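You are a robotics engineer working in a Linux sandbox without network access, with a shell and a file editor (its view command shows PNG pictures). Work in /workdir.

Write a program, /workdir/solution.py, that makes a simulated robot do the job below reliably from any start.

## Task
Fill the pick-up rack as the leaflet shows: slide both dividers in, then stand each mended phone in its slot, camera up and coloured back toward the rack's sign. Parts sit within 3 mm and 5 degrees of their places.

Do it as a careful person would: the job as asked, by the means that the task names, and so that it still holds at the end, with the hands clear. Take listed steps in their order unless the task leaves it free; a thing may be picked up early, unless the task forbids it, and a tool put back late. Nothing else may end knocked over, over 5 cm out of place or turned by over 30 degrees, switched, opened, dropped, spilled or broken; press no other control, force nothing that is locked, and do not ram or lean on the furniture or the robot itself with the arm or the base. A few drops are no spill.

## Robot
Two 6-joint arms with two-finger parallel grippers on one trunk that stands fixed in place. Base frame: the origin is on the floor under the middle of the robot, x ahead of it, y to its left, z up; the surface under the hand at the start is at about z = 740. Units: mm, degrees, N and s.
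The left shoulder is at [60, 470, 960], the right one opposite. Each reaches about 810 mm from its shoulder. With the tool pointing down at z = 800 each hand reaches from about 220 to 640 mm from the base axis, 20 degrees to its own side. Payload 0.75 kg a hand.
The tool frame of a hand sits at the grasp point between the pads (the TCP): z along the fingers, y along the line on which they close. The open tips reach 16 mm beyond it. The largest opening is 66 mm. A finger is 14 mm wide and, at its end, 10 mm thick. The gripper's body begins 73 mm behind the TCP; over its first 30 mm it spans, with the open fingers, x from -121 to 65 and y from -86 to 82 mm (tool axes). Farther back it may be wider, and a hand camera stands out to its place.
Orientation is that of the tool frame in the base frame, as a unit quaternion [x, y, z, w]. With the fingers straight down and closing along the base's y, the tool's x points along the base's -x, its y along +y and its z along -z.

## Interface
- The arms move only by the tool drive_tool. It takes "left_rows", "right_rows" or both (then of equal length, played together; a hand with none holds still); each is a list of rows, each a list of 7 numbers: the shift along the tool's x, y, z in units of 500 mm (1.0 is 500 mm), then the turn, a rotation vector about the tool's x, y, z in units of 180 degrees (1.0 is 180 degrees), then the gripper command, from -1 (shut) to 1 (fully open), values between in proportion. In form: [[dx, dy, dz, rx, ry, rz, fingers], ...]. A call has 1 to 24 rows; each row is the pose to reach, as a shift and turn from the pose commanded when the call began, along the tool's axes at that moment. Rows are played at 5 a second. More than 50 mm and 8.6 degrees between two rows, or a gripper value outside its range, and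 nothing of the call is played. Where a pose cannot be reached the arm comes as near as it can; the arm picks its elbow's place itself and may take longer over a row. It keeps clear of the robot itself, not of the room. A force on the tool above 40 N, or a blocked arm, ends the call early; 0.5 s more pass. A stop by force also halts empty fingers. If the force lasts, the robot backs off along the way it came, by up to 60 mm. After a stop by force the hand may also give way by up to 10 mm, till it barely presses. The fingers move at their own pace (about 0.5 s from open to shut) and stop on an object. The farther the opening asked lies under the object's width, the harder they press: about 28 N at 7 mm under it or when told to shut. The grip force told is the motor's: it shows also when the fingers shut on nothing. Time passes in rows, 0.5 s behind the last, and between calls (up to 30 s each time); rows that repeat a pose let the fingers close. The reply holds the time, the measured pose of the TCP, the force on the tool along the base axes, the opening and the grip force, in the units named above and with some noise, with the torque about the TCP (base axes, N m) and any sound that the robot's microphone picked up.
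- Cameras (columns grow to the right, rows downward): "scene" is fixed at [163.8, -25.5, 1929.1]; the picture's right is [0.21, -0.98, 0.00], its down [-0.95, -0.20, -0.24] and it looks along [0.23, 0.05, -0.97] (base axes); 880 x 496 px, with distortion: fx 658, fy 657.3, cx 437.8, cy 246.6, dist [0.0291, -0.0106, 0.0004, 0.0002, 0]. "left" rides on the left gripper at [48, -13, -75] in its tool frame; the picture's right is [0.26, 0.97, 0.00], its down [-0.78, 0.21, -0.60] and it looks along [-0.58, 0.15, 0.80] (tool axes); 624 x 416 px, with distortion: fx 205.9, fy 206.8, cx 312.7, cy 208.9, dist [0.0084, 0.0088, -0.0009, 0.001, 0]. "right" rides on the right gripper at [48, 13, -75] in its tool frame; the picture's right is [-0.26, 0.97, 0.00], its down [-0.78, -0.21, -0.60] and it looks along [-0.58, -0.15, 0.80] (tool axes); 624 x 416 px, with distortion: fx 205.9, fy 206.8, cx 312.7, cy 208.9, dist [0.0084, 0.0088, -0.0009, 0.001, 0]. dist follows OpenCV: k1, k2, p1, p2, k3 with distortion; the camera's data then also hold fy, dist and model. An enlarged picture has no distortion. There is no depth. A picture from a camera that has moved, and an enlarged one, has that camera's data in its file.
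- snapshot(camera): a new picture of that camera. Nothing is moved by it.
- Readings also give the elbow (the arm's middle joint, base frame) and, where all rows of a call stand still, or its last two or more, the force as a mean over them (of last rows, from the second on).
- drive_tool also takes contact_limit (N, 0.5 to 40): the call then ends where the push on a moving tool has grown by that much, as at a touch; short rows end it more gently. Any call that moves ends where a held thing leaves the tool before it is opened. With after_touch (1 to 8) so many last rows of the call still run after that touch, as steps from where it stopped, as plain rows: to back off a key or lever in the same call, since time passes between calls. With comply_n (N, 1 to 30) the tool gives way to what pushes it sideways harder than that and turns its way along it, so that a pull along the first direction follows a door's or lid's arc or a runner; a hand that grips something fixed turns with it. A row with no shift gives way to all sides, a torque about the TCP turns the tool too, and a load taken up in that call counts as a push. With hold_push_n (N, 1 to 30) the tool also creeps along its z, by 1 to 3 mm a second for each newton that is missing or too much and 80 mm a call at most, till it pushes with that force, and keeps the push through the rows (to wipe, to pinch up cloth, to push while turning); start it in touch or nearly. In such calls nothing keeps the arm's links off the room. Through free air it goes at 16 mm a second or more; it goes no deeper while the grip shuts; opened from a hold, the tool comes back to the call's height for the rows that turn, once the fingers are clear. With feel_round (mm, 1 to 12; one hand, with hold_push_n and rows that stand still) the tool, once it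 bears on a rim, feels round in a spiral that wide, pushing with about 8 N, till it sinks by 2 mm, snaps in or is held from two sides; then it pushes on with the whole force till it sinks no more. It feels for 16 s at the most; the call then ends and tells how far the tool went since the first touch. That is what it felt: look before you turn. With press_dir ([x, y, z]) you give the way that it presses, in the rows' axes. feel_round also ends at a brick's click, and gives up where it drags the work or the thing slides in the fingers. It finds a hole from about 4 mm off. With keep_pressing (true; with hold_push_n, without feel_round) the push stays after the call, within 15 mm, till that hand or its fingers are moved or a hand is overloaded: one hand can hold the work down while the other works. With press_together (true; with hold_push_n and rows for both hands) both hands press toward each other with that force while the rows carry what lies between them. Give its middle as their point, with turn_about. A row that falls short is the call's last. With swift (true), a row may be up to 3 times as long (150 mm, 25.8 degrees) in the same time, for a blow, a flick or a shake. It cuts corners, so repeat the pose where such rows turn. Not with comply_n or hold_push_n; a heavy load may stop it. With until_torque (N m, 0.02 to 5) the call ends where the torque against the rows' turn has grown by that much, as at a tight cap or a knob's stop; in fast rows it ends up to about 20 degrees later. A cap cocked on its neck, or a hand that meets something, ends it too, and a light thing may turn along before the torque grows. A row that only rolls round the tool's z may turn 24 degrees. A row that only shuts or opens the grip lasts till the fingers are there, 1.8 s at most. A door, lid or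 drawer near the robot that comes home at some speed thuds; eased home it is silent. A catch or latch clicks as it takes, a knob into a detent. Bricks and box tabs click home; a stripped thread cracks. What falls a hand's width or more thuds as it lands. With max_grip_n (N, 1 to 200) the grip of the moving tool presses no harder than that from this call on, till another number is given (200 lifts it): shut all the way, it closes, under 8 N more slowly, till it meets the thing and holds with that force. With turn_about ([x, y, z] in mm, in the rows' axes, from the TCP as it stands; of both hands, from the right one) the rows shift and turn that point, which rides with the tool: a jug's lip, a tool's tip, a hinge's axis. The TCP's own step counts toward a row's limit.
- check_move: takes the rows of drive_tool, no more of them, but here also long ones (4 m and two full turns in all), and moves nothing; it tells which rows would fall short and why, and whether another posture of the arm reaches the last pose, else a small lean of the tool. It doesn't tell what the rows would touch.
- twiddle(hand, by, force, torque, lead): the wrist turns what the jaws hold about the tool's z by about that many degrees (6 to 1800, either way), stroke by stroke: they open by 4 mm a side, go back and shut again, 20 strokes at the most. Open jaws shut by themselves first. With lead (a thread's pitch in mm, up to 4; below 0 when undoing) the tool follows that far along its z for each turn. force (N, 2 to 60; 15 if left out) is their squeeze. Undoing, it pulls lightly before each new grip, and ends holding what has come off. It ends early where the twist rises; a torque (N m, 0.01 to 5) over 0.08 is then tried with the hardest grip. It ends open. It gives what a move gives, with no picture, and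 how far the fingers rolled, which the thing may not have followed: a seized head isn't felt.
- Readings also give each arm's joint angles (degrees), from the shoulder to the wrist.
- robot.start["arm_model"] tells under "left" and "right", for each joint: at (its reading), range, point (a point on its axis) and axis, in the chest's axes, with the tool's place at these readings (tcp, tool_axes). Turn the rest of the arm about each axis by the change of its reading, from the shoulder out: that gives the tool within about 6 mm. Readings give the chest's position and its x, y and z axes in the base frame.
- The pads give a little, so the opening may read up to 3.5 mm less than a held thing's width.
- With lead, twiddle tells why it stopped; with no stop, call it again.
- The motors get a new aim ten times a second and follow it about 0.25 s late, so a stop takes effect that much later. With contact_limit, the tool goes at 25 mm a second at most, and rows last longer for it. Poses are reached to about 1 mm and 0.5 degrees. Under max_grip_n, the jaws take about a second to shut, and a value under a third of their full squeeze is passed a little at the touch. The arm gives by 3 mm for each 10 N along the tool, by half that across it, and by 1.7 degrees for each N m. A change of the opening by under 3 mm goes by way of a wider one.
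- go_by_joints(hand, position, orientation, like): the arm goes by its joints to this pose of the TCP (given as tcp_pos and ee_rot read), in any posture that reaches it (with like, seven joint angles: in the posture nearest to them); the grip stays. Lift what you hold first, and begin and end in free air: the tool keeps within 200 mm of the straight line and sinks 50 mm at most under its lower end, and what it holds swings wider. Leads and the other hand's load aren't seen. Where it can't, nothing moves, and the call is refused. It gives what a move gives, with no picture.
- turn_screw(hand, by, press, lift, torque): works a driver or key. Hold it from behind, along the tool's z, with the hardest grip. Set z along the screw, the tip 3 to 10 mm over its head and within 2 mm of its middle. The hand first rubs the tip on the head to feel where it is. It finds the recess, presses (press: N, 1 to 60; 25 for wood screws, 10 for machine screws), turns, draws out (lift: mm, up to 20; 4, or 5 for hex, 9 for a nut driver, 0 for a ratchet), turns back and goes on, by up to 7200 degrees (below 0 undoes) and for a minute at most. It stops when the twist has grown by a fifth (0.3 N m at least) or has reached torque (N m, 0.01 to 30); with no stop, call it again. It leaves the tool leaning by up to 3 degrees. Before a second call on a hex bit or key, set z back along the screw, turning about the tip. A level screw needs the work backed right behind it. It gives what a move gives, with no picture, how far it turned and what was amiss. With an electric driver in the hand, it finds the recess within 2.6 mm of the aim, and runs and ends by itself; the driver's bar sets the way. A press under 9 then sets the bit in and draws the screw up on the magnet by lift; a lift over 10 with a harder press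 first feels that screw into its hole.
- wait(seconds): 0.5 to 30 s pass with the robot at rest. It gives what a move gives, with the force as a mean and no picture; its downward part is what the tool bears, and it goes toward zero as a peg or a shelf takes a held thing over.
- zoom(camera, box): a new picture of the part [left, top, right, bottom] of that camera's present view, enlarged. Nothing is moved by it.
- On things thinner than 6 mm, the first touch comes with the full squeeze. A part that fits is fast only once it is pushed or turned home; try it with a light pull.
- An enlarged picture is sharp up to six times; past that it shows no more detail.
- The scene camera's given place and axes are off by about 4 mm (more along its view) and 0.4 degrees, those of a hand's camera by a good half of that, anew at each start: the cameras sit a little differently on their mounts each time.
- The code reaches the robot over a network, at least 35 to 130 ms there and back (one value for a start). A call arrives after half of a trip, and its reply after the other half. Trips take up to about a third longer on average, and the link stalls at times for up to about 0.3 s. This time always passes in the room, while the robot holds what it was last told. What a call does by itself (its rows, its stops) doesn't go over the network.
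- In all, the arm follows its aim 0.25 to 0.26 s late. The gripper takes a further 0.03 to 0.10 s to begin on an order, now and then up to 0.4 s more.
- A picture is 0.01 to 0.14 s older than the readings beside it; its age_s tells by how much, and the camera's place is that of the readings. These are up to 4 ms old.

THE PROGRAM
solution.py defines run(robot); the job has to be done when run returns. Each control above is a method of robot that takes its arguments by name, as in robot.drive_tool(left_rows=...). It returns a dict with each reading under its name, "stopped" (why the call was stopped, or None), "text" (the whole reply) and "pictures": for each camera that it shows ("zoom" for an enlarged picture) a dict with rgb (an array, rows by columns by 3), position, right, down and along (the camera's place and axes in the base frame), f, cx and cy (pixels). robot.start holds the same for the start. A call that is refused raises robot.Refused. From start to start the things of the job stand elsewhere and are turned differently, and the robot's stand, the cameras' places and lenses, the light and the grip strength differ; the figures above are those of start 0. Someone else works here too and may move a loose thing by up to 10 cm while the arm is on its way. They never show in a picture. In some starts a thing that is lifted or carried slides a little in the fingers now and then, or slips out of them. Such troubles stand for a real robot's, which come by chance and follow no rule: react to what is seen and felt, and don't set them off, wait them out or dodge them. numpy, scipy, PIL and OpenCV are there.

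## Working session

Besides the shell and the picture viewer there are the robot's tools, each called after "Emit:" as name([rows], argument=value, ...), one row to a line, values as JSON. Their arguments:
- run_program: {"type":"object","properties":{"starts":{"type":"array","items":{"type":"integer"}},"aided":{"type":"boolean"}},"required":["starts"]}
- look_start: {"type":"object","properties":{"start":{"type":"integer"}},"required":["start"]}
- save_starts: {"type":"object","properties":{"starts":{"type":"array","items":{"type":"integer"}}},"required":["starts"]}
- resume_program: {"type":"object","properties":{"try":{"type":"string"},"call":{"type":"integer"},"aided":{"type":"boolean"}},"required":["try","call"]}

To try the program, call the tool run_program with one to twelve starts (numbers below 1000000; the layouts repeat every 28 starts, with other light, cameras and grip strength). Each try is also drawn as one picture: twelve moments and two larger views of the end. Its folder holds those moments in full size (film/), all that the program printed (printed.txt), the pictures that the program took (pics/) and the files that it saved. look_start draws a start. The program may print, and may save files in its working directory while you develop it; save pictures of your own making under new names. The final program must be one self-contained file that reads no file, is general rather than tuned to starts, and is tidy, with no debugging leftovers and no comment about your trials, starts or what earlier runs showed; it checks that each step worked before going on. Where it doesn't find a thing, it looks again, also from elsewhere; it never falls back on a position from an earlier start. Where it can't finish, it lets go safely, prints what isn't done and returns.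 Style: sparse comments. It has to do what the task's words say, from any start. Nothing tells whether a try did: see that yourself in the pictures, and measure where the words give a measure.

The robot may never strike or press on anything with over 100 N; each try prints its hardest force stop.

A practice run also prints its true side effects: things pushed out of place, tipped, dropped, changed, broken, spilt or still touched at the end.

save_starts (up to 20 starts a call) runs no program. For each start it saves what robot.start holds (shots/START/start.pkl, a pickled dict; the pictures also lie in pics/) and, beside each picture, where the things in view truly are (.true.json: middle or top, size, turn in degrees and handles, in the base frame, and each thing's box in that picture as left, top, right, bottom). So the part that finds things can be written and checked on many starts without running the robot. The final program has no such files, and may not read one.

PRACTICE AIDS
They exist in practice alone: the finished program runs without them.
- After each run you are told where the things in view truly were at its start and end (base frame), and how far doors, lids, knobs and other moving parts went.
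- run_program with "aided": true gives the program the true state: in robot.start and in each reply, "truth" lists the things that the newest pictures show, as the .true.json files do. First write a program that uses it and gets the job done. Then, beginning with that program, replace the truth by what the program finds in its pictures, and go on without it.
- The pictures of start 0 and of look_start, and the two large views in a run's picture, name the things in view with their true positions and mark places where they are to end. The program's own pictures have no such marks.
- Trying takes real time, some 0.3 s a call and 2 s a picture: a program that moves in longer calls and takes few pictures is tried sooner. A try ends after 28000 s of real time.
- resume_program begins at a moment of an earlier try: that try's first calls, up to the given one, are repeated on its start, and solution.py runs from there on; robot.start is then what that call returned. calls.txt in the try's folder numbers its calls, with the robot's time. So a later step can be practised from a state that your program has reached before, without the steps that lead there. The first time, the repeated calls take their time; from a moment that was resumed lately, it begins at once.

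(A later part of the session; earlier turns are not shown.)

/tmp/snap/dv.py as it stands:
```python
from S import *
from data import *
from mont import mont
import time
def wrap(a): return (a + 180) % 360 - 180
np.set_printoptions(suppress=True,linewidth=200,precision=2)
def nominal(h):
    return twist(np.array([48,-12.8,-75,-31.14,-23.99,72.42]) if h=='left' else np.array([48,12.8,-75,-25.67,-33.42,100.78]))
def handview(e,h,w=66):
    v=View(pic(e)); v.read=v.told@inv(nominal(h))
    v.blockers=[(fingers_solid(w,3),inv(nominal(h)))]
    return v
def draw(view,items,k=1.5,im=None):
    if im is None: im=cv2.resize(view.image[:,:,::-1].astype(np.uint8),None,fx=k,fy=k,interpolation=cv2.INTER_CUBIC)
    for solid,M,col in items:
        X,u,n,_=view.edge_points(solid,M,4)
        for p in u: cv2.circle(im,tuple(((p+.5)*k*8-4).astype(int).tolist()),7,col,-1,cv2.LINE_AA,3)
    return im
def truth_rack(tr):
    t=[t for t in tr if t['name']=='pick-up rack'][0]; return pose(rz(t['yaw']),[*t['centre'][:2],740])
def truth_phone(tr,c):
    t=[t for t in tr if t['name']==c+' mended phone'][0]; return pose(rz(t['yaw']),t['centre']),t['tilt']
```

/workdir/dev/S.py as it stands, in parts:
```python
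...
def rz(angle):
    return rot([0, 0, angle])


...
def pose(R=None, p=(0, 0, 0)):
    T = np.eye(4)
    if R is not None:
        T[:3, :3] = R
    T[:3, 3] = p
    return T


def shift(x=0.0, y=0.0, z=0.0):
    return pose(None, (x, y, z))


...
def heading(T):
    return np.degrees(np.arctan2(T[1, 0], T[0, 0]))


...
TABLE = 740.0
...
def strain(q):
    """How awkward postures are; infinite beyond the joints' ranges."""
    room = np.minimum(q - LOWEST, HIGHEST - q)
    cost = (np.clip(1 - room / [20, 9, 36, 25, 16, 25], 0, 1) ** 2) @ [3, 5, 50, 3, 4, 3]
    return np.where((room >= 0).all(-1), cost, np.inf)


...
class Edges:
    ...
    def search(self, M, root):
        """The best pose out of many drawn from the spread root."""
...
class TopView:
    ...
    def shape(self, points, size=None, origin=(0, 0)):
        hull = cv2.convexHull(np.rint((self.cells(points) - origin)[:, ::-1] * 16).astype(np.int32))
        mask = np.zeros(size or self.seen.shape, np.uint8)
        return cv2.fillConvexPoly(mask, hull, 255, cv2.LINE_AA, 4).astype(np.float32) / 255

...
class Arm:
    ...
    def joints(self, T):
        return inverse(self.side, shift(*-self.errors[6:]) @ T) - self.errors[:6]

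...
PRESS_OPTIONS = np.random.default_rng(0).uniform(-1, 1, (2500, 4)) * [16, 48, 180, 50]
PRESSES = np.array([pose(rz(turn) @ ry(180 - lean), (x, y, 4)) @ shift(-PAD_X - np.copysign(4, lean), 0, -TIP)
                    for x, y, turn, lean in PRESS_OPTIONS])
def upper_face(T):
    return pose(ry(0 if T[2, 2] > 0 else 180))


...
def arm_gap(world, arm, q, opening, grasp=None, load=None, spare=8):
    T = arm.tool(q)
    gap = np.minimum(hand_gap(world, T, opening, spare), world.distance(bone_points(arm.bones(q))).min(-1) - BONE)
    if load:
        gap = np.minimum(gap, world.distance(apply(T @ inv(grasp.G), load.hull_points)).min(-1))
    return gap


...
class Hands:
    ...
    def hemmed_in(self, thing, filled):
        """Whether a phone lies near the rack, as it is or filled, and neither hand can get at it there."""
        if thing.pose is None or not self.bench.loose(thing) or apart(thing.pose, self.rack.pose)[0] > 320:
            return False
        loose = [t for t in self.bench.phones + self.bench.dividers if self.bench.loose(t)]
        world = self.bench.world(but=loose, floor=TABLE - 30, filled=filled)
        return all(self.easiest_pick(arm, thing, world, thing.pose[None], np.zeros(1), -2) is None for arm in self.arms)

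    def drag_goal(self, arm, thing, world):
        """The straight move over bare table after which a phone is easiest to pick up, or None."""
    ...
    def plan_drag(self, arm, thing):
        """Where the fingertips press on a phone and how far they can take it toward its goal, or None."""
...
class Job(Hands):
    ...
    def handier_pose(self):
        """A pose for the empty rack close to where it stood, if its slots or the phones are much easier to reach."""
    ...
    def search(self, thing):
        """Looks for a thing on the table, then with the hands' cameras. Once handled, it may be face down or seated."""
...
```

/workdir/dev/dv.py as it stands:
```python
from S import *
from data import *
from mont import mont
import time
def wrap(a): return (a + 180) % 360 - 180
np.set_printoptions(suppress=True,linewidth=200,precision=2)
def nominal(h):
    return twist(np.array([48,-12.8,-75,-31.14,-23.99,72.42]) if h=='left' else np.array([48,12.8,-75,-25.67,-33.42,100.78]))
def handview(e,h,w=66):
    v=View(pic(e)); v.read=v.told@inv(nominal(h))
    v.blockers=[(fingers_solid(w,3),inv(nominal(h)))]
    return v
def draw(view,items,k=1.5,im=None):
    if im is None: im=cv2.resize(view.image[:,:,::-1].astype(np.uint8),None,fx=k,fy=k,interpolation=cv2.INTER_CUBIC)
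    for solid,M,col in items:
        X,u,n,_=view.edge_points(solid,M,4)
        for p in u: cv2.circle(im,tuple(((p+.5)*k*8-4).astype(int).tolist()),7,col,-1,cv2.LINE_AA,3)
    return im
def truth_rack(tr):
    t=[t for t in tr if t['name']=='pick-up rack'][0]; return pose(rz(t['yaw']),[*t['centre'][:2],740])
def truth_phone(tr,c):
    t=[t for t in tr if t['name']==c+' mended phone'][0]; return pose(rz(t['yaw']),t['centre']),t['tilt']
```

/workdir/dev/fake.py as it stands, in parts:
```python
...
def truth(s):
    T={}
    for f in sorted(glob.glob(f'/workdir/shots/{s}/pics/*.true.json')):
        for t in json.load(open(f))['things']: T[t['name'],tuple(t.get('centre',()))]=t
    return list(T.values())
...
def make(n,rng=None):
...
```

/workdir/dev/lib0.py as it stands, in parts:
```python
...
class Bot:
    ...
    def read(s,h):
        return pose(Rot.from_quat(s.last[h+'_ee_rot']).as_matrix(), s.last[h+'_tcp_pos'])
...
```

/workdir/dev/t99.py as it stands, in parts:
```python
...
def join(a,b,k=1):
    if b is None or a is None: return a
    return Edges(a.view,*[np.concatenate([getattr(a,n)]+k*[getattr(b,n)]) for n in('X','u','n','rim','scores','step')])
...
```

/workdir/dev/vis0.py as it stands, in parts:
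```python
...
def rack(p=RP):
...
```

```bash
cd /workdir/runs; python3 - <<'EOF'
import pickle,glob,re
for d in sorted(glob.glob('02[0-9]_*')+glob.glob('03[0-4]_*')):
    try: L=open(d+'/dbg.txt').read().split('\n')
    except: continue
    ev=[(i,l) for i,l in enumerate(L) if 'has left the' in l]
    if not ev: continue
    try: log={e['call']:e['reply'] for e in pickle.load(open(d+'/log.pkl','rb')) if 'reply' in e}
    except Exception as x: continue
    for i,l in ev[:4]:
        m=re.search(r'> recover (\d+)',L[i+1])
        if not m: continue
        c=int(m[1]); side='left' if 'left hand' in l else 'right'
        cs=sorted(log); k=max(j for j,x in enumerate(cs) if x<=c)
        print(d,l[18:].split(' has')[0],side,' | '.join('c%d w%.1f F%.0f%s'%(x,log[x][side+'_gripper_width'],log[x][side+'_grip_force'],' STOP' if log[x]['stopped'] else '') for x in cs[k-1:k+3]))
EOF
```

```text
021_start30 red phone left c1233 w58.2 F24 | c1235 w0.0 F19 STOP | c1237 w0.0 F19 | c1242 w65.5 F0
026_start140 orange phone left c216 w58.4 F25 | c217 w50.0 F0 | c218 w60.4 F0 | c219 w60.4 F0
026_start140 orange phone left c247 w58.3 F25 | c249 w0.0 F17 STOP | c251 w18.1 F0 | c252 w18.1 F0
026_start140 yellow phone left c730 w58.4 F25 | c732 w0.0 F17 STOP | c734 w0.0 F18 | c740 w65.9 F0
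026_start140 yellow phone left c747 w59.0 F0 | c750 w0.0 F20 STOP | c752 w0.0 F20 | c758 w65.9 F0
026_start33 black phone left c291 w58.4 F27 | c292 w48.9 F0 | c293 w59.3 F0 | c294 w59.3 F0
026_start37 black phone left c349 w58.3 F33 | c350 w0.0 F24 STOP | c352 w18.3 F0 | c353 w18.3 F0
027_start56 purple phone left c637 w58.3 F23 | c639 w0.1 F18 STOP | c641 w0.1 F18 | c648 w0.1 F18
027_start56 yellow phone left c736 w58.4 F23 | c737 w49.0 F0 | c738 w59.2 F0 | c739 w59.2 F0
027_start60 green phone right c439 w58.3 F33 | c440 w0.2 F26 STOP | c442 w17.8 F0 | c443 w17.8 F0
027_start63 pink phone left c350 w58.3 F33 | c351 w48.3 F0 | c352 w57.8 F0 | c353 w57.8 F0
027_start63 red phone left c605 w58.9 F0 | c607 w0.3 F26 STOP | c609 w18.0 F0 | c610 w18.0 F0
027_start67 blue phone left c202 w58.6 F23 | c203 w0.0 F18 STOP | c205 w17.9 F0 | c206 w17.9 F0
028_start22 white phone left c272 w58.3 F28 | c273 w47.0 F0 | c274 w56.8 F0 | c275 w56.8 F0
028_start22 pink phone left c413 w58.3 F28 | c414 w0.1 F22 STOP | c416 w18.0 F0 | c417 w18.0 F0
028_start22 red phone left c712 w58.3 F28 | c714 w0.0 F22 STOP | c716 w0.0 F22 | c721 w65.9 F0
032_start23 purple phone right c692 w58.5 F23 | c694 w0.1 F18 STOP | c696 w0.1 F18 | c697 w0.1 F18
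032_start24 right divider right c143 w2.5 F24 | c144 w0.1 F17 | c145 w0.1 F17 STOP | c147 w0.1 F17
032_start24 white phone left c202 w58.7 F25 | c204 w0.0 F19 STOP | c206 w0.0 F19 | c207 w0.0 F19
033_start2802 orange phone right c148 w58.5 F27 | c150 w0.0 F21 STOP | c152 w18.1 F0 | c153 w18.1 F0
033_start2808 green phone left c528 w58.5 F34 | c530 w0.0 F26 STOP | c532 w0.0 F26 | c533 w0.0 F25
033_start2809 red phone left c616 w58.6 F32 | c617 w7.0 F0 | c618 w0.0 F24 STOP | c620 w0.0 F24
034_start2812 purple phone right c581 w58.3 F33 | c582 w0.1 F26 STOP | c584 w17.9 F0 | c585 w17.9 F0
034_start2814 pink phone left c413 w58.1 F33 | c414 w0.2 F25 | c415 w0.2 F26 STOP | c417 w0.2 F25
034_start2814 yellow phone left c626 w58.4 F33 | c627 w0.1 F23 STOP | c629 w0.1 F23 | c630 w0.1 F23
034_start2815 white phone left c201 w58.3 F23 | c203 w0.2 F18 STOP | c205 w0.2 F18 | c236 w65.7 F0
034_start2816 left divider right c156 w2.4 F29 | c157 w3.6 F1 | c158 w2.2 F30 | c159 w2.2 F29
034_start2821 purple phone right c479 w59.3 F0 | c482 w0.0 F22 STOP | c484 w0.0 F23 | c485 w0.0 F22
```

```bash
cd /workdir/runs/034_start2820; python3 - <<'EOF'
import cv2,glob
f=sorted(glob.glob('pics/*_zoom.png'))[0]; im=cv2.imread(f); print(f,im.shape)
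a=cv2.imread('film/'+sorted(__import__('os').listdir('film'))[-1]); print(a.shape)
h=520; r=lambda x: cv2.resize(x,None,fx=h/x.shape[0],fy=h/x.shape[0])
import numpy as np
cv2.imwrite('/workdir/pics/m.png',np.hstack([r(im)[:h],r(a)[:h]]))
EOF
cat /workdir/dev/p7_plan.py
```

```text
pics/006_zoom.png (497, 880, 3)
(400, 640, 3)


# ---------------------------------------------------------------- grasps and paths

Grasp = namedtuple("Grasp", "G width opening cost final", defaults=[False])
STANDOFF, BONE = 70.0, 42.0
TIPS = box(PAD_X - 5, PAD_X + 5, -34, 34, TIP, TIP)[::2]
SOLES = box(-6, PAD_X + 5, -40, 40, TIP, TIP)[::2]
HEELS = np.array([(x, side * y, TIP) for x in (PAD_X - 5, PAD_X + 5) for side in (-1, 1) for y in (38, 43)])
PADS = shift(PAD_X, 0, TIP - 6)


def flat_grasp(angle, x, y, flip, cost=0.0):
    """Across a phone's thickness, with the fingertips at x, y; angle 0 comes from the camera end."""
    return Grasp(pose(rz(angle) @ rx(90) @ rz(flip), (x, y, 0)) @ shift(-PAD_X, 0, -TIP), 8.0, 32.0, cost)


def edge_grasp(angle, y, flip, cost=0.0):
    """Across a phone's width; angle 0 comes from the camera end, 90 from the back."""
    return Grasp(pose(rx(90 + angle) @ rz(90 + flip), (0, y, 0)) @ shift(-PAD_X, 0, 9 - TIP), 59.0, OPEN, cost)


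RELAYS = [flat_grasp(angle * side, x * side, y, flip, cost) for angle, x, y, cost, sides in (
    (180, 0, -22, 0.5, [1]), (180, 0, -38, 1.5, [1]), (0, 0, 26, 2, [1]), (0, 0, 38, 3, [1]),
    (150, -3, -24, 1, [1, -1]), (125, -5, -32, 1.5, [1, -1]), (90, 0, -32, 2, [1, -1]), (90, 0, 0, 1.5, [1, -1]),
    (90, 0, 32, 3, [1, -1]), (55, -5, 32, 3, [1, -1])) for side in sides for flip in (0, 180)]
FINALS = [flat_grasp(angle, -0.25 * angle, y, flip, abs(angle) / 10 + cost) for angle in range(-70, 71, 10)
          for y, cost in ((38, 0), (47, 3), (51, 8)) for flip in (0, 180)]
FINALS += [edge_grasp(angle, 46, flip, 20 + abs(angle) / 10) for angle in range(-40, 41, 10) for flip in (0, 180)]
TAKES = RELAYS + [grasp._replace(final=True) for grasp in FINALS]
TAKE_COSTS = np.array([8 + grasp.cost for grasp in TAKES])
DIVIDER_GRASPS = [Grasp(pose(rx(180 + angle) @ rz(90 + flip), (0, 21, 83 + abs(angle) / 10)) @ shift(-PAD_X, 0, -TIP),
                        3.0, 26.0, abs(angle) / 10 + max(angle, 0) / 10 + cost, True)
                  for angle in range(-60, 61, 10) for flip, cost in ((0, 6), (180, 0))]
WALL_GRASPS = [Grasp(pose(ry(180 + angle) @ rz(flip), (x, 0, abs(angle) / 12 - 10)) @ shift(-PAD_X, 0, -TIP),
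                     12.2, 30.0, abs(angle) / 10 + abs(x) / 20)
               for angle in range(-30, 31, 15) for x in (0, -70, 70) for flip in (0, 180)]
TOP_OPTIONS = np.array(list(product(*(np.unique(np.outer([1, -1], values)) for values in (
    (0, 10, 20, 30, 40, 47, 53), (0, 14, 28, 42, 49), (0, 4, 8, 13))), (0, 180))))
TOP_FRAMES = np.array([pose(ry(roll)) @ edge_grasp(90 + tilt, y, flip).G for tilt, y, roll, flip in TOP_OPTIONS])
PRESS_OPTIONS = np.random.default_rng(0).uniform(-1, 1, (2500, 4)) * [16, 48, 180, 50]
PRESSES = np.array([pose(rz(turn) @ ry(180 - lean), (x, y, 4)) @ shift(-PAD_X - np.copysign(4, lean), 0, -TIP)
                    for x, y, turn, lean in PRESS_OPTIONS])


def upper_face(T):
    return pose(ry(0 if T[2, 2] > 0 else 180))


def bite(G):
    """How far down a lying phone's sides the higher fingertip reaches."""
    depth = 4 + np.sign(G[..., 2:3, 2]) * apply(G, TIPS)[..., 2]
    return depth.reshape(*G.shape[:-2], 2, 2).max(-2).min(-1)


def top_grasps(T):
    """Grasps across the width of a lying phone that keep the fingertips off what it lies on."""
    G = upper_face(T) @ TOP_FRAMES
    tilt, y, roll, _ = TOP_OPTIONS.T
    bottom = T[2, 3] + T[2, 1] * G[:, 1, 3] - 4 - 30 * abs(T[2, 0])
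    floor = bottom - np.clip(bottom - TABLE - 4, -0.4, 5.5)
    tool = T @ G
    deeper = np.minimum((floor - apply(tool, SOLES)[..., 2].min(1)) / np.minimum(tool[:, 2, 2], -0.1), 3)
    G[:, :3, 3] += deeper[:, None] * G[:, :3, 2]
    cost = (tilt / 18) ** 2 + (y / 14) ** 2 + abs(roll) / 2 + 2 * np.clip(7.5 - bite(G), 0, 9)
    return [Grasp(G[k], 59.0, OPEN, cost[k]) for k in np.flatnonzero((bite(G) > 3.8) & (tool[:, 2, 2] < -0.4))]


def squared(G):
    """Shut fingers bring a thing to their middle and turn it flat against their pads."""
    axis = np.round(G[:3, 1]) @ G[:3, :3]
    turn = PADS @ pose(rot(np.degrees(np.cross(axis, [0, 1, 0])))) @ inv(PADS)
    held = turn @ inv(G)
    held[1, 3] = 0
    return inv(held)


def hand_gap(solid, T, opening, spare=8):
    """Room between a solid and a hand at these poses; the hand's body is given more to spare."""
    hand = hand_model(round(opening))
    return np.minimum(solid.distance(apply(T, hand.fingers)).min(-1),
                      solid.distance(apply(T, hand.body)).min(-1) - spare)


def overlap(solid, grasp):
    """How far back from a grasp the fingers are clear of the thing, whatever their opening."""
    back = np.arange(0, STANDOFF, 2)
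    T = grasp.G @ np.array([shift(z=-d) for d in back])
    gap = solid.distance(apply(T, hand_model(round(grasp.width / 2)).fingers)).min(-1)
    return back[gap < 4].max(initial=0) + 2


def meeting_costs(giver, wanted):
    """What it costs to pass a phone on to each wanted one of TAKES; infinite where the hands have no room."""
    gap = np.zeros(len(TAKES))
    for opening in {taker.opening for taker in TAKES}:
        group = np.flatnonzero(wanted & [taker.opening == opening for taker in TAKES])
        gap[group] = np.inf
        for back in 0, 30, 60:
            T = inv(giver.G) @ np.array([taker.G for taker in TAKES])[group]
            for mine, theirs, where in (giver.opening, opening, T), (opening, giver.opening, inv(T)):
                room = hand_gap(hand_model(round(mine)).solid, where @ shift(z=-back), theirs)
                gap[group] = np.minimum(gap[group], room)
            group = group[gap[group] > 6]
    return np.where(gap > 6, TAKE_COSTS + np.clip(16 - gap, 0, 10) / 2, np.inf)


@lru_cache(None)
def relay_table():
    return np.array([meeting_costs(giver, np.ones(len(TAKES), bool)) for giver in RELAYS])


def costs_to_go(final_costs):
    """For each giving hand, the cost from each of TAKES in the other hand to a phone that is seated."""
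    count = len(RELAYS)
    in_left, in_right = np.full(len(TAKES), np.inf), np.r_[np.full(count, np.inf), final_costs]
    for _ in range(2):
        in_left[:count] = (relay_table() + in_right).min(1)
        in_right[:count] = (relay_table() + in_left).min(1)
    return {"left": in_right, "right": in_left}


def bone_points(bones):
    share = np.linspace(0, 1, 8)[:, None]
    return (bones[..., :-1, None, :] * (1 - share) + bones[..., 1:, None, :] * share).reshape(*bones.shape[:-2], -1, 3)


def arm_pieces(arm, q=None, opening=None):
    q = arm.q if q is None else q
    ball = box(-1, 1, -1, 1, -1, 1) * 0.8 * BONE
    bones = arm.bones(q)
    hand = hand_model(round(arm.width if opening is None else opening))
    return [apply(arm.tool(q), piece) for piece in hand.solid.corners] + \
        [np.vstack([a + ball, b + ball]) for a, b in zip(bones[:-1], bones[1:])]


def arm_gap(world, arm, q, opening, grasp=None, load=None, spare=8):
    T = arm.tool(q)
    gap = np.minimum(hand_gap(world, T, opening, spare), world.distance(bone_points(arm.bones(q))).min(-1) - BONE)
    if load:
        gap = np.minimum(gap, world.distance(apply(T @ inv(grasp.G), load.hull_points)).min(-1))
    return gap


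def duration(a, b):
    return (abs(b - a) / [5, 5, 6, 9, 8, 9]).max(-1) + 0.02 * abs(b - a).sum(-1)


def way_points(arm, ends, rng):
    """Postures above and behind both ends of a move, and random ones between those."""
    nodes = list(ends)
    for T in arm.tool(ends):
        out = unit((T[:3, 3] - SHOULDER[arm.side]) * [1, 1, 0])
        for up, back, pitch in product((0, 45, 100, 170), (0, 60, 140), (0, 15, 35)):
            nodes.append(arm.joints(pose(rot(np.cross(out, [0, 0, pitch])) @ T[:3, :3],
                                         T[:3, 3] - back * out + [0, 0, up])))
    a, b = np.array(nodes)[rng.integers(len(nodes), size=(2, 80))]
    nodes = np.vstack([nodes[2:], a + rng.random((80, 6)) * (b - a)])
    return nodes[np.isfinite(strain(nodes))]


def shortest_route(nodes, cost, clear):
    """From the first node to the second. Only the legs of promising routes are checked."""
    checked = set()
    while len(checked) < 600:
        length, previous = dijkstra(cost, indices=1, return_predecessors=True)
        if not np.isfinite(length[0]):
            break
        route = [0]
        while route[-1] != 1:
            route.append(previous[route[-1]])
        fresh = [leg for leg in map(frozenset, zip(route, route[1:])) if leg not in checked]
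        if not fresh:
            return nodes[route[1:]]
        checked.add(fresh[0])
        i, j = fresh[0]
        q = subdivide(nodes[[i, j]], 1.5)
        if not (clear(q[::5]).all() and clear(q).all()):
            cost[i, j] = cost[j, i] = np.inf
    return None


def find_path(world, arm, goal, safe_area, rng):
    """Joint angles from where the arm is to the goal, clear of the world. A load keeps over the safe area."""
    def gaps(q):
        return arm_gap(world, arm, q, max(arm.width, arm.opening), arm.grasp, arm.load)

    def clear(q):
        away = np.linalg.norm(arm.tool(q)[:, None, :3, 3] - end_places, axis=2) + abs(q[:, None] - ends).max(2)
        return gaps(q) > np.minimum(margin, (np.minimum(end_gaps - 1.5, 0.7 * end_gaps) + 0.1 * away).min(1))

    ends = np.array([arm.q, goal])
    end_gaps, end_places = gaps(ends), arm.tool(ends)[:, :3, 3]
    for margin in 25, 25, 20, 15:
        nodes = way_points(arm, ends, rng)
        nodes = np.vstack([ends, nodes[clear(nodes)]])
        cost = duration(nodes[:, None], nodes) + 1
        if arm.load:
            at = (arm.tool((nodes[:, None] + nodes) / 2) @ inv(arm.grasp.G))[..., :3, 3]
            cost *= 1 + safe_area.distance(at).clip(0) / 40
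        route = shortest_route(nodes, cost, clear)
        if route is not None:
            return route
    raise Trouble(f"no clear way for the {arm.side} arm")
```

View /workdir/pics/m.png

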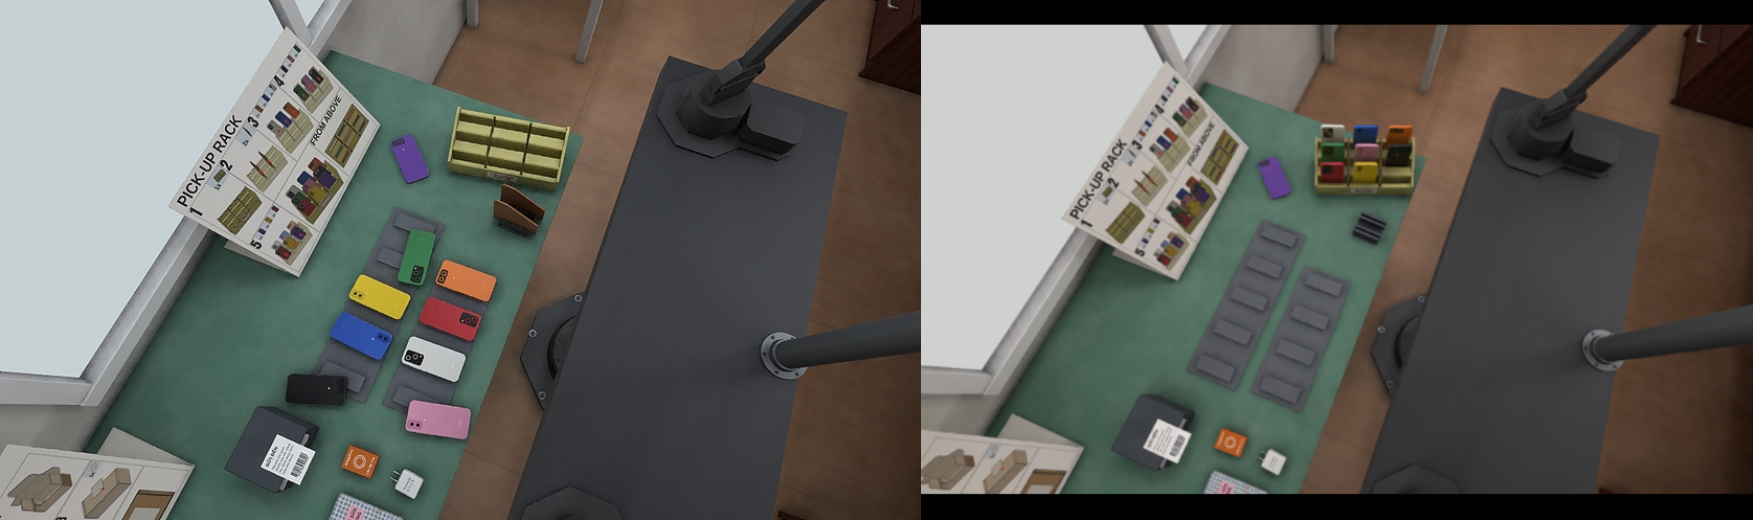

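Emit:
save_starts(starts=[2820])

```text
shots/2820: start.pkl, pics/000_scene.true.json, pics/000_right.true.json, pics/000_left.true.json
```

```bash
cd /workdir/dev; cat p3_arm.py; grep -n -E '^ > (fetch|drag|draw|put_back|straighten)|^[A-Z]|STOPPED|MOVED' ../runs/032_start20/dbg.txt | cut -c1-150 | head; grep -A12 '> drag' ../runs/032_start20/dbg.txt | cut -c1-170 | head -30; grep -l drag t1[01]*.py t12*.py
```

```text
# ---------------------------------------------------------------- arm geometry

SIDES = ("left", "right")
SHOULDER = {"left": np.array([60.0, 470, 960]), "right": np.array([60.0, -470, 960])}
MIRROR = {"left": np.array([-1, 1, 1, -1, 1, -1]), "right": np.ones(6)}
UPPER, FORE, HAND, BEND = 305.94, 300.0, 199.7, 11.31


def turns(axis, angles):
    a = np.radians(angles)
    i, j = (axis + 1) % 3, (axis + 2) % 3
    R = np.zeros(np.shape(a) + (3, 3))
    R[..., axis, axis] = 1
    R[..., i, i] = R[..., j, j] = np.cos(a)
    R[..., j, i], R[..., i, j] = np.sin(a), -np.sin(a)
    return R


def links(side, q):
    """Elbow, wrist and tool pose for rows of six joint angles."""
    base = turns(2, q[..., 0])
    elbow = SHOULDER[side] + UPPER * (base @ turns(1, q[..., 1] + BEND))[..., 2]
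    fore = base @ turns(1, q[..., 1] + q[..., 2])
    wrist = elbow + FORE * fore[..., 2]
    T = np.zeros(q.shape[:-1] + (4, 4))
    T[..., :3, :3] = fore @ turns(2, q[..., 3]) @ turns(1, q[..., 4]) @ turns(2, q[..., 5])
    T[..., :3, 3] = wrist + HAND * T[..., :3, 2]
    T[..., 3, 3] = 1
    return elbow, wrist, T


def forward(side, q):
    return links(side, q)[2]


def inverse(side, T):
    """Joint angles with the wrist bent forward; out of reach, the elbow comes out straight."""
    w = T[..., :3, 3] - HAND * T[..., :3, 2] - SHOULDER[side]
    d = np.linalg.norm(w, axis=-1)
    elbow = np.arccos(np.clip((d * d - UPPER ** 2 - FORE ** 2) / (2 * UPPER * FORE), -1, 1))
    lean = np.arccos(w[..., 2] / d) - np.arctan2(FORE * np.sin(elbow), UPPER + FORE * np.cos(elbow))
    swing = np.arctan2(w[..., 1], w[..., 0])
    fore = turns(2, np.degrees(swing)) @ turns(1, np.degrees(lean + elbow))
    M = fore.swapaxes(-1, -2) @ T[..., :3, :3]
    q = [swing, lean, elbow, np.arctan2(M[..., 1, 2], M[..., 0, 2]), np.arccos(np.clip(M[..., 2, 2], -1, 1)),
         np.arctan2(M[..., 2, 1], -M[..., 2, 0])]
    return np.degrees(np.stack(q, -1)) + [0, -BEND, BEND, 0, 0, 0]


LOWEST, HIGHEST = np.array([-120, -95, 24, -168, 14, -169]), np.array([120, 68, 165, 168, 121, 169])
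OPEN, PAD_X, TIP = 66.0, 3.5, 16.2
RAILS = [np.array([(x, y, z) for y, xs in ((0, (-38, 33)), (end, (-22, 22))) for x in xs for z in (-100, -73)])
         for end in (-82, 82)]
BODY = [box(33, 66, -29, 29, -97, -69), box(-41, 33, -24, 24, -130, -83), box(-120, -41, -32, 32, -140, -90),
        box(-38, 38, -42, 42, -165, -130)]
Hand = namedtuple("Hand", "solid fingers body")


@lru_cache(None)
def hand_model(opening):
    levels = (PAD_X - 6, PAD_X + 6, 3.5, TIP), (-27, 27, 28, -46), (-24, 24, 29, -73)
    tips, roots = ([np.array([(level[i], side * (opening / 2 + k * level[2]), level[3])
                              for i in (0, 1) for k in (0, 1) for level in pair]) for side in (-1, 1)]
                   for pair in (levels[:2], levels[1:]))
    body = [lattice(piece, 30) for piece in roots + BODY] + [lattice(piece, (12, 40, 30)) for piece in RAILS]
    return Hand(Solid(tips + roots + RAILS + BODY), np.vstack([lattice(piece, (20, 30, 9)) for piece in tips]),
                np.vstack(body))


def strain(q):
    """How awkward postures are; infinite beyond the joints' ranges."""
    room = np.minimum(q - LOWEST, HIGHEST - q)
    cost = (np.clip(1 - room / [20, 9, 36, 25, 16, 25], 0, 1) ** 2) @ [3, 5, 50, 3, 4, 3]
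    return np.where((room >= 0).all(-1), cost, np.inf)
77: > draw_rack_near 76 t 100.1
86:  MOVED c84 pick-up rack [450.0, -246.0, 788.0] -170.0 -> [434.0, -272.0, 789.0] 173.0 tilt 0
108: > fetch 100 t 126.8 purple phone
110: > drag 101 t 126.8 purple phone
115:  MOVED c106 purple mended phone [667.0, -160.0, 744.0] -135.0 -> [671.0, -158.0, 744.0] -135.0 tilt 0
116:  MOVED c107 purple mended phone [671.0, -158.0, 744.0] -135.0 -> [627.0, -158.0, 744.0] -135.0 tilt 0
117:  MOVED c108 purple mended phone [627.0, -158.0, 744.0] -135.0 -> [536.0, -151.0, 744.0] -135.0 tilt 0
210: > draw_rack_near 174 t 237.8
341:  MOVED c263 blue mended phone [429.0, -312.0, 850.0] 173.0 -> [431.0, -313.0, 846.0] 173.0 tilt 90
364: > straighten 268 t 362.9 blue phone
 > drag 101 t 126.8 purple phone
    go c101-102 right at [ 656.5 -170.2  805.8] q [28. 60. 45. -6. 50. 17.] off [ 1.1  0.1 -0.3 -0.1  0.1  0.2] w 0.1
  f086 c103 right purple phone q 0.90 n 155 col 0.9 plain 0.98 end 3.19 d [-0.6  0.2 -0.6  0.2 -0.2 -0.1] err [ 0.9 -3.1 -0.6] yaw 0.3 (tilt 0/0)
    line c104 right off [ 0.4  0.8  1.4 -0.2  0.1 -0.1] F [-28.4 -15.    3.7] w 0.1
    line c105 right off [ 1.3  0.4  0.5 -0.1  0.  -0.4] F [5.7 2.6 3.5] w 0.1
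  MOVED c106 purple mended phone [667.0, -160.0, 744.0] -135.0 -> [671.0, -158.0, 744.0] -135.0 tilt 0
  MOVED c107 purple mended phone [671.0, -158.0, 744.0] -135.0 -> [627.0, -158.0, 744.0] -135.0 tilt 0
  MOVED c108 purple mended phone [627.0, -158.0, 744.0] -135.0 -> [536.0, -151.0, 744.0] -135.0 tilt 0
    line c109 right off [ 2.   6.6 -0.1 -0.6 -0.1 -0.2] F [ 0.2  0.  -9.5] w 0.1
 > search 109 t 151.6 purple phone
    go c109-110 right at [ 289.8 -699.8 1030. ] q [-46.  -6. 103.   2.  83.  -2.] off [-1.4 -1.2  0.4 -0.  -0.1  0.3] w 0.1
  f087 c112 scene purple phone q 0.73 n 186 col 0.7 plain 1.00 end -2.60 d [-0.3 -2.4 -7.7  0.8 -0.9 -0. ] err [-1.  -1.9  3.3] yaw 180.0 (tilt 1/0)
 > pick 112 t 156.0 left divider
t114.py
t117.py
```

```bash
cd /workdir/dev; cat t117.py; echo ----; cat t114.py; cat > t127.py <<'EOF'
from fake import *
j,r=make(2820); b=j.bench
p=b.phones[8]; print(p.pose[:3,3], b.edge, [f.round() for f in b.fixtures][:2])
for name,R in ('start',b.rack.pose),('2820',pose(rz(-159),(443,-259,740))),('20',pose(rz(173),(434,-272,740))):
    b.rack.pose=R
    world=b.world(but=[p],floor=TABLE-30)
    for k in range(3):
        g=j.drag_goal(j.right,p,world); pl=j.plan_drag(j.right,p)
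        print(name,'hemmed',j.hemmed_in(p,False),'goal',g,'plan',None if pl is None else pl[1])
b.rack.pose=truth_rack(truth(2820)); h=j.handier_pose(); print(h[:3,3],heading(h))
EOF
python3 t127.py
```

```text
from fake import *
import sys
rng=np.random.default_rng(0)
o = rng.uniform([-18, -50, -180, -50], [18, 50, 180, 50], (1500, 4))
PRESS = np.array([pose(rz(a) @ ry(180 - t), (x, y, 4)) @ shift(-PAD_X - 4 * np.sign(t), 0, -TIP) for x, y, a, t in o])
def grid(n,c,P0,slide=None,turn=0):
    j,r=make(n); t=[p for p in j.bench.phones if p.colour==c][0]; P0=t.pose if P0 is None else P0; arm=j.right
    if slide is not None: j.rack.expect(shift(*slide[:2])@j.rack.pose@pose(rz(slide[2])))
    world=j.bench.world(but=[t],floor=TABLE-30)
    print(n,c,'slide',slide,'turn',turn,'(digit: grasp cost/8, d: drag only, .: neither, #: blocked, lower-case m: on mat)')
    ys=np.arange(-20,-420,-20)
    for x in range(700,520,-15):
        row=''
        for y in ys:
            P=pose(rz(heading(P0)+turn),(x,y,744))
            if world.distance(apply(P,t.hull_points)).min()<2 or (apply(P,t.hull_points)[:,:2]<j.bench.edge-20).any(): row+='  #'; continue
            G=top_grasps(P); T=P@np.array([g.G for g in G]); q=arm.joints(np.array([T,T@shift(z=-STANDOFF)]))
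            cost=strain(q).max(0)+[g.cost for g in G]+j.ground_costs(T,bite(np.array([g.G for g in G])))
            k=cheapest(cost,lambda k: arm_gap(world,arm,q[:,k],66).min()>0)
            T=P@PRESS; q2=arm.joints(np.array([T,shift(z=30)@T])); s=strain(q2).max(0)
            d=cheapest(s,lambda k: arm_gap(world,arm,q2[:,k],0).min()>0)
            mat=(j.bench.ground_under(apply(P,t.hull_points))>TABLE).mean()>0.1
            row+=' '+('m' if mat else ' ')+(str(min(9,int(cost[k]/8))) if k is not None else 'd' if d is not None else '.')
        print(x,row)
    print('   ',''.join('%3d'%(-y/10) for y in ys))
if sys.argv[1]=='20':
    grid(20,'purple',None); grid(20,'purple',None,(-25,-35,-20)); grid(20,'purple',None,None,30)
else:
    grid(24,'green',None); grid(24,'green',None,(-35,-25,0)); grid(24,'green',None,None,-30)
----
from fake import *
import sys
def fill(j,n):
    for t in sum(j.steps(),[])[:n]:
        if t.pose is not None: t.expect(j.rack.pose@t.place); t.seat=t.place
for n,c,P in (20,'purple',None),(24,'green',None),(24,'green',pose(rz(20),(640,-165,745))),(16,'purple',None),(10,'purple',None),(13,'purple',None),(15,'purple',None):
  for k in 0,2,5,8:
    j,r=make(n); t=[p for p in j.bench.phones if p.colour==c][0]; T=t.pose if P is None else P
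    for a in j.arms: j.park(a,860)
    fill(j,k); t.seat=None; t.expect(T)
    arm,g=j.choose_grasp(t)
    print(n,c,k,'grasp',arm and (arm.side,round(g.cost,1),round(float(bite(g.G)),1),arm.joints(T@g.G).round()),'drag',j.drag(t))
[ 667. -161.  744.] [ 305.  -372.5] [array([[ 778., -235.,  740.],
       [ 778.,  208.,  740.],
       [ 888., -235., 1020.],
       [ 888.,  208., 1020.],
       [1028., -235.,  740.],
       [1028.,  208.,  740.]]), array([[589., 462., 740.],
       [589., 462., 817.],
       [590., 583., 740.],
       [590., 583., 817.],
       [700., 461., 740.],
       [700., 461., 817.],
       [701., 582., 740.],
       [701., 582., 817.]])]
start hemmed True goal [-180.12   95.77    0.  ] plan [-63.06  33.53   0.  ]
start hemmed True goal [-180.12   95.77    0.  ] plan [-63.06  33.53   0.  ]
start hemmed True goal [-180.12   95.77    0.  ] plan [-63.06  33.53   0.  ]
2820 hemmed True goal [-180.12   95.77    0.  ] plan None
2820 hemmed True goal [-180.12   95.77    0.  ] plan None
2820 hemmed True goal [-180.12   95.77    0.  ] plan None
20 hemmed True goal [-164.33   34.93    0.  ] plan [-102.06   21.69    0.  ]
20 hemmed True goal [-164.33   34.93    0.  ] plan [-102.06   21.69    0.  ]
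20 hemmed True goal [-164.33   34.93    0.  ] plan [-102.06   21.69    0.  ]Traceback (most recent call last):
  File "/workdir/dev/t127.py", line 10, in <module>
    b.rack.pose=truth_rack(truth(2820)); h=j.handier_pose(); print(h[:3,3],heading(h))
                                                                   ~^^^^^^
TypeError: 'NoneType' object is not subscriptable
```

```bash
cd /workdir/dev; sed -n 92,130p ../runs/034_start2820/dbg.txt | cut -c1-150 | grep -v scene; cat > t128.py <<'EOF'
from fake import *
j,r=make(2820); b=j.bench; arm=j.right
p=b.phones[8]
for name,R in ('start',b.rack.pose),('2820',pose(rz(-159),(443,-259,740))),('20',pose(rz(173),(434,-272,740))):
    b.rack.pose=R
    world=b.world(but=[p],floor=TABLE-30)
    T=p.pose@upper_face(p.pose)@PRESSES
    q=arm.joints(np.array([T,shift(z=40)@T])); s=strain(q).max(0); ok=np.flatnonzero(np.isfinite(s))
    g=arm_gap(world,arm,q[:,ok],0).min(0); g0=arm_gap(world,arm,q[:,ok],0,spare=0).min(0)
    print(name,len(ok),'clear',(g>0).sum(),'nospare',(g0>0).sum())
    for k in ok[g>0][np.argsort(s[ok[g>0]])][:6]: print('   ',PRESS_OPTIONS[k].round(),q[0,k].round(),s[k].round(),g[list(ok).index(k)].round(1))
    for ang in range(90,300,15):
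        row=[]
        for L in 15,25,40,60:
            way=np.outer(np.linspace(0,L,3),rz(ang)[:,0]); k=ok[g>0]
            qq=arm.joints(np.array([pose(p=x)@T[k] for x in way])); 
            row.append(int(((arm_gap(world,arm,qq,0).min(0)>0)&np.isfinite(strain(qq).max(0))).sum()) if len(k) else 0)
        print('  ',ang,row,end='')
    print()
EOF
time python3 t128.py
```

```text
 > draw_rack_near 80 t 102.4
    go c80-81 right at [ 462.3 -299.7  912. ] q [22. 20. 92.  2. 68. 11.] off [-0.1 -0.6 -0.9 -0.1 -0.  -0. ] w 30.0
  f084 c82 right rack q 0.75 n 898 d [-0.1  1.1  0.5 -0.2 -0.   0.1] 
    line c83 right off [ 1.1 -1.  -0.8  0.1  0.2  0.3] F [3.  1.6 6.9] w 30.0
  f085 c84 right rack q 0.73 n 781 d [ 1.2 -0.1 -0.2 -0.1 -0.2 -0.1] 
    line c85 right off [-0.8  0.8 -1.8  0.1  0.1  0.1] F [ 4.1 -0.3  6.4] w 30.0
    line c86 right off [ 0.2  0.5  0.7  0.1 -0.  -0.3] F [3.5 1.9 5.5] w 30.0
    grip c87 right 0 w 12.1 33.0
  HOLD right flat  tip [  0.2   0.  -10.7] dir [ -0.   0. -10.] q [22. 26. 98.  2. 56. 11.]
    line c88 right off [ 0.7 -0.1  1.5 -0.3  0.1  1.2] F [ 8.9  4.3 -6.4] w 12.1
    grip c89 right 30.0 w 29.9 0.1
    line c90 right off [-1.3  0.3  1.6 -0.  -0.3 -0.1] F [ -0.1  -0.1 -10.3] w 29.9
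 > recover 90 t 129.5
    go c90-91 right at [ 289.8 -699.8 1030. ] q [-45.  -7. 103.   2.  83.  -1.] off [1.5 0.4 0.4 0.2 0.1 0.1] w 29.9
 > fetch 108 t 132.8 purple phone
start 207 clear 3 nospare 36
    [ -3.  43. 177.  39.] [ 20.  65.  47.  26.  33. -39.] 9.0 1.2
    [   1.   47. -173.   41.] [ 17.  67.  43.  37.  40. -58.] 15.0 1.6
    [ 14. -34. 122.  29.] [ 36.  67.  38. -26.  57.  59.] 23.0 0.6
   90 [1, 1, 0, 0]   105 [2, 2, 1, 0]   120 [0, 0, 0, 0]   135 [1, 1, 1, 1]   150 [1, 1, 1, 1]   165 [0, 0, 1, 1]   180 [0, 0, 0, 1]   195 [0, 0, 0, 0]   210 [0, 0, 0, 0]   225 [0, 0, 0, 0]   240 [0, 0, 0, 0]   255 [0, 0, 0, 0]   270 [1, 0, 0, 0]   285 [1, 0, 0, 2]
2820 207 clear 13 nospare 40
    [  3.  27. 151.  34.] [ 26.  63.  49. -10.  35.  17.] 6.0 1.0
    [ -9.  22. 151.  37.] [ 28.  64.  48. -13.  32.  20.] 7.0 7.6
    [ -2.  36. 154.  36.] [25. 64. 47. -7. 33. 11.] 8.0 5.9
    [-13.  20. 145.  39.] [ 29.  65.  47. -23.  32.  35.] 8.0 5.4
    [ -3.  43. 177.  39.] [ 20.  65.  47.  26.  33. -39.] 9.0 1.3
    [ 16. -46. -37. -21.] [  33.   64.   43.  -11.   54. -150.] 13.0 5.2
   90 [6, 3, 0, 0]   105 [10, 8, 4, 2]   120 [9, 9, 8, 2]   135 [5, 1, 1, 1]   150 [1, 0, 0, 0]   165 [0, 0, 0, 0]   180 [0, 0, 0, 0]   195 [0, 0, 0, 0]   210 [0, 0, 0, 0]   225 [0, 0, 0, 0]   240 [0, 0, 0, 0]   255 [1, 0, 0, 0]   270 [2, 1, 0, 0]   285 [9, 6, 4, 4]
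20 207 clear 119 nospare 136
    [  3. -39. 134.  46.] [ 38.  59.  62. -57.  33.  82.] 0.0 5.7
    [ 10. -25. -50. -48.] [ 38.  60.  64. -62.  35. -90.] 0.0 0.3
    [ 14. -24. 128.  44.] [ 38.  60.  60. -53.  38.  82.] 0.0 3.5
    [  2. -39. -39. -43.] [  36.   58.   65.  -49.   27. -111.] 0.0 2.5
    [   9.   18. -174.   48.] [ 18.  60.  62.  59.  28. -80.] 0.0 0.5
    [ 13.  20. 137.  44.] [ 31.  59.  62. -49.  27.  68.] 0.0 2.5
   90 [81, 60, 37, 14]   105 [95, 80, 62, 45]   120 [102, 94, 87, 82]   135 [94, 90, 85, 81]   150 [93, 79, 63, 60]   165 [87, 63, 51, 41]   180 [82, 57, 40, 30]   195 [78, 50, 29, 17]   210 [77, 46, 25, 8]   225 [74, 44, 13, 6]   240 [75, 42, 13, 3]   255 [85, 50, 21, 3]   270 [87, 57, 38, 18]   285 [93, 69, 51, 41]
real	0m4.907s
user	0m8.494s
sys	0m0.116s
```

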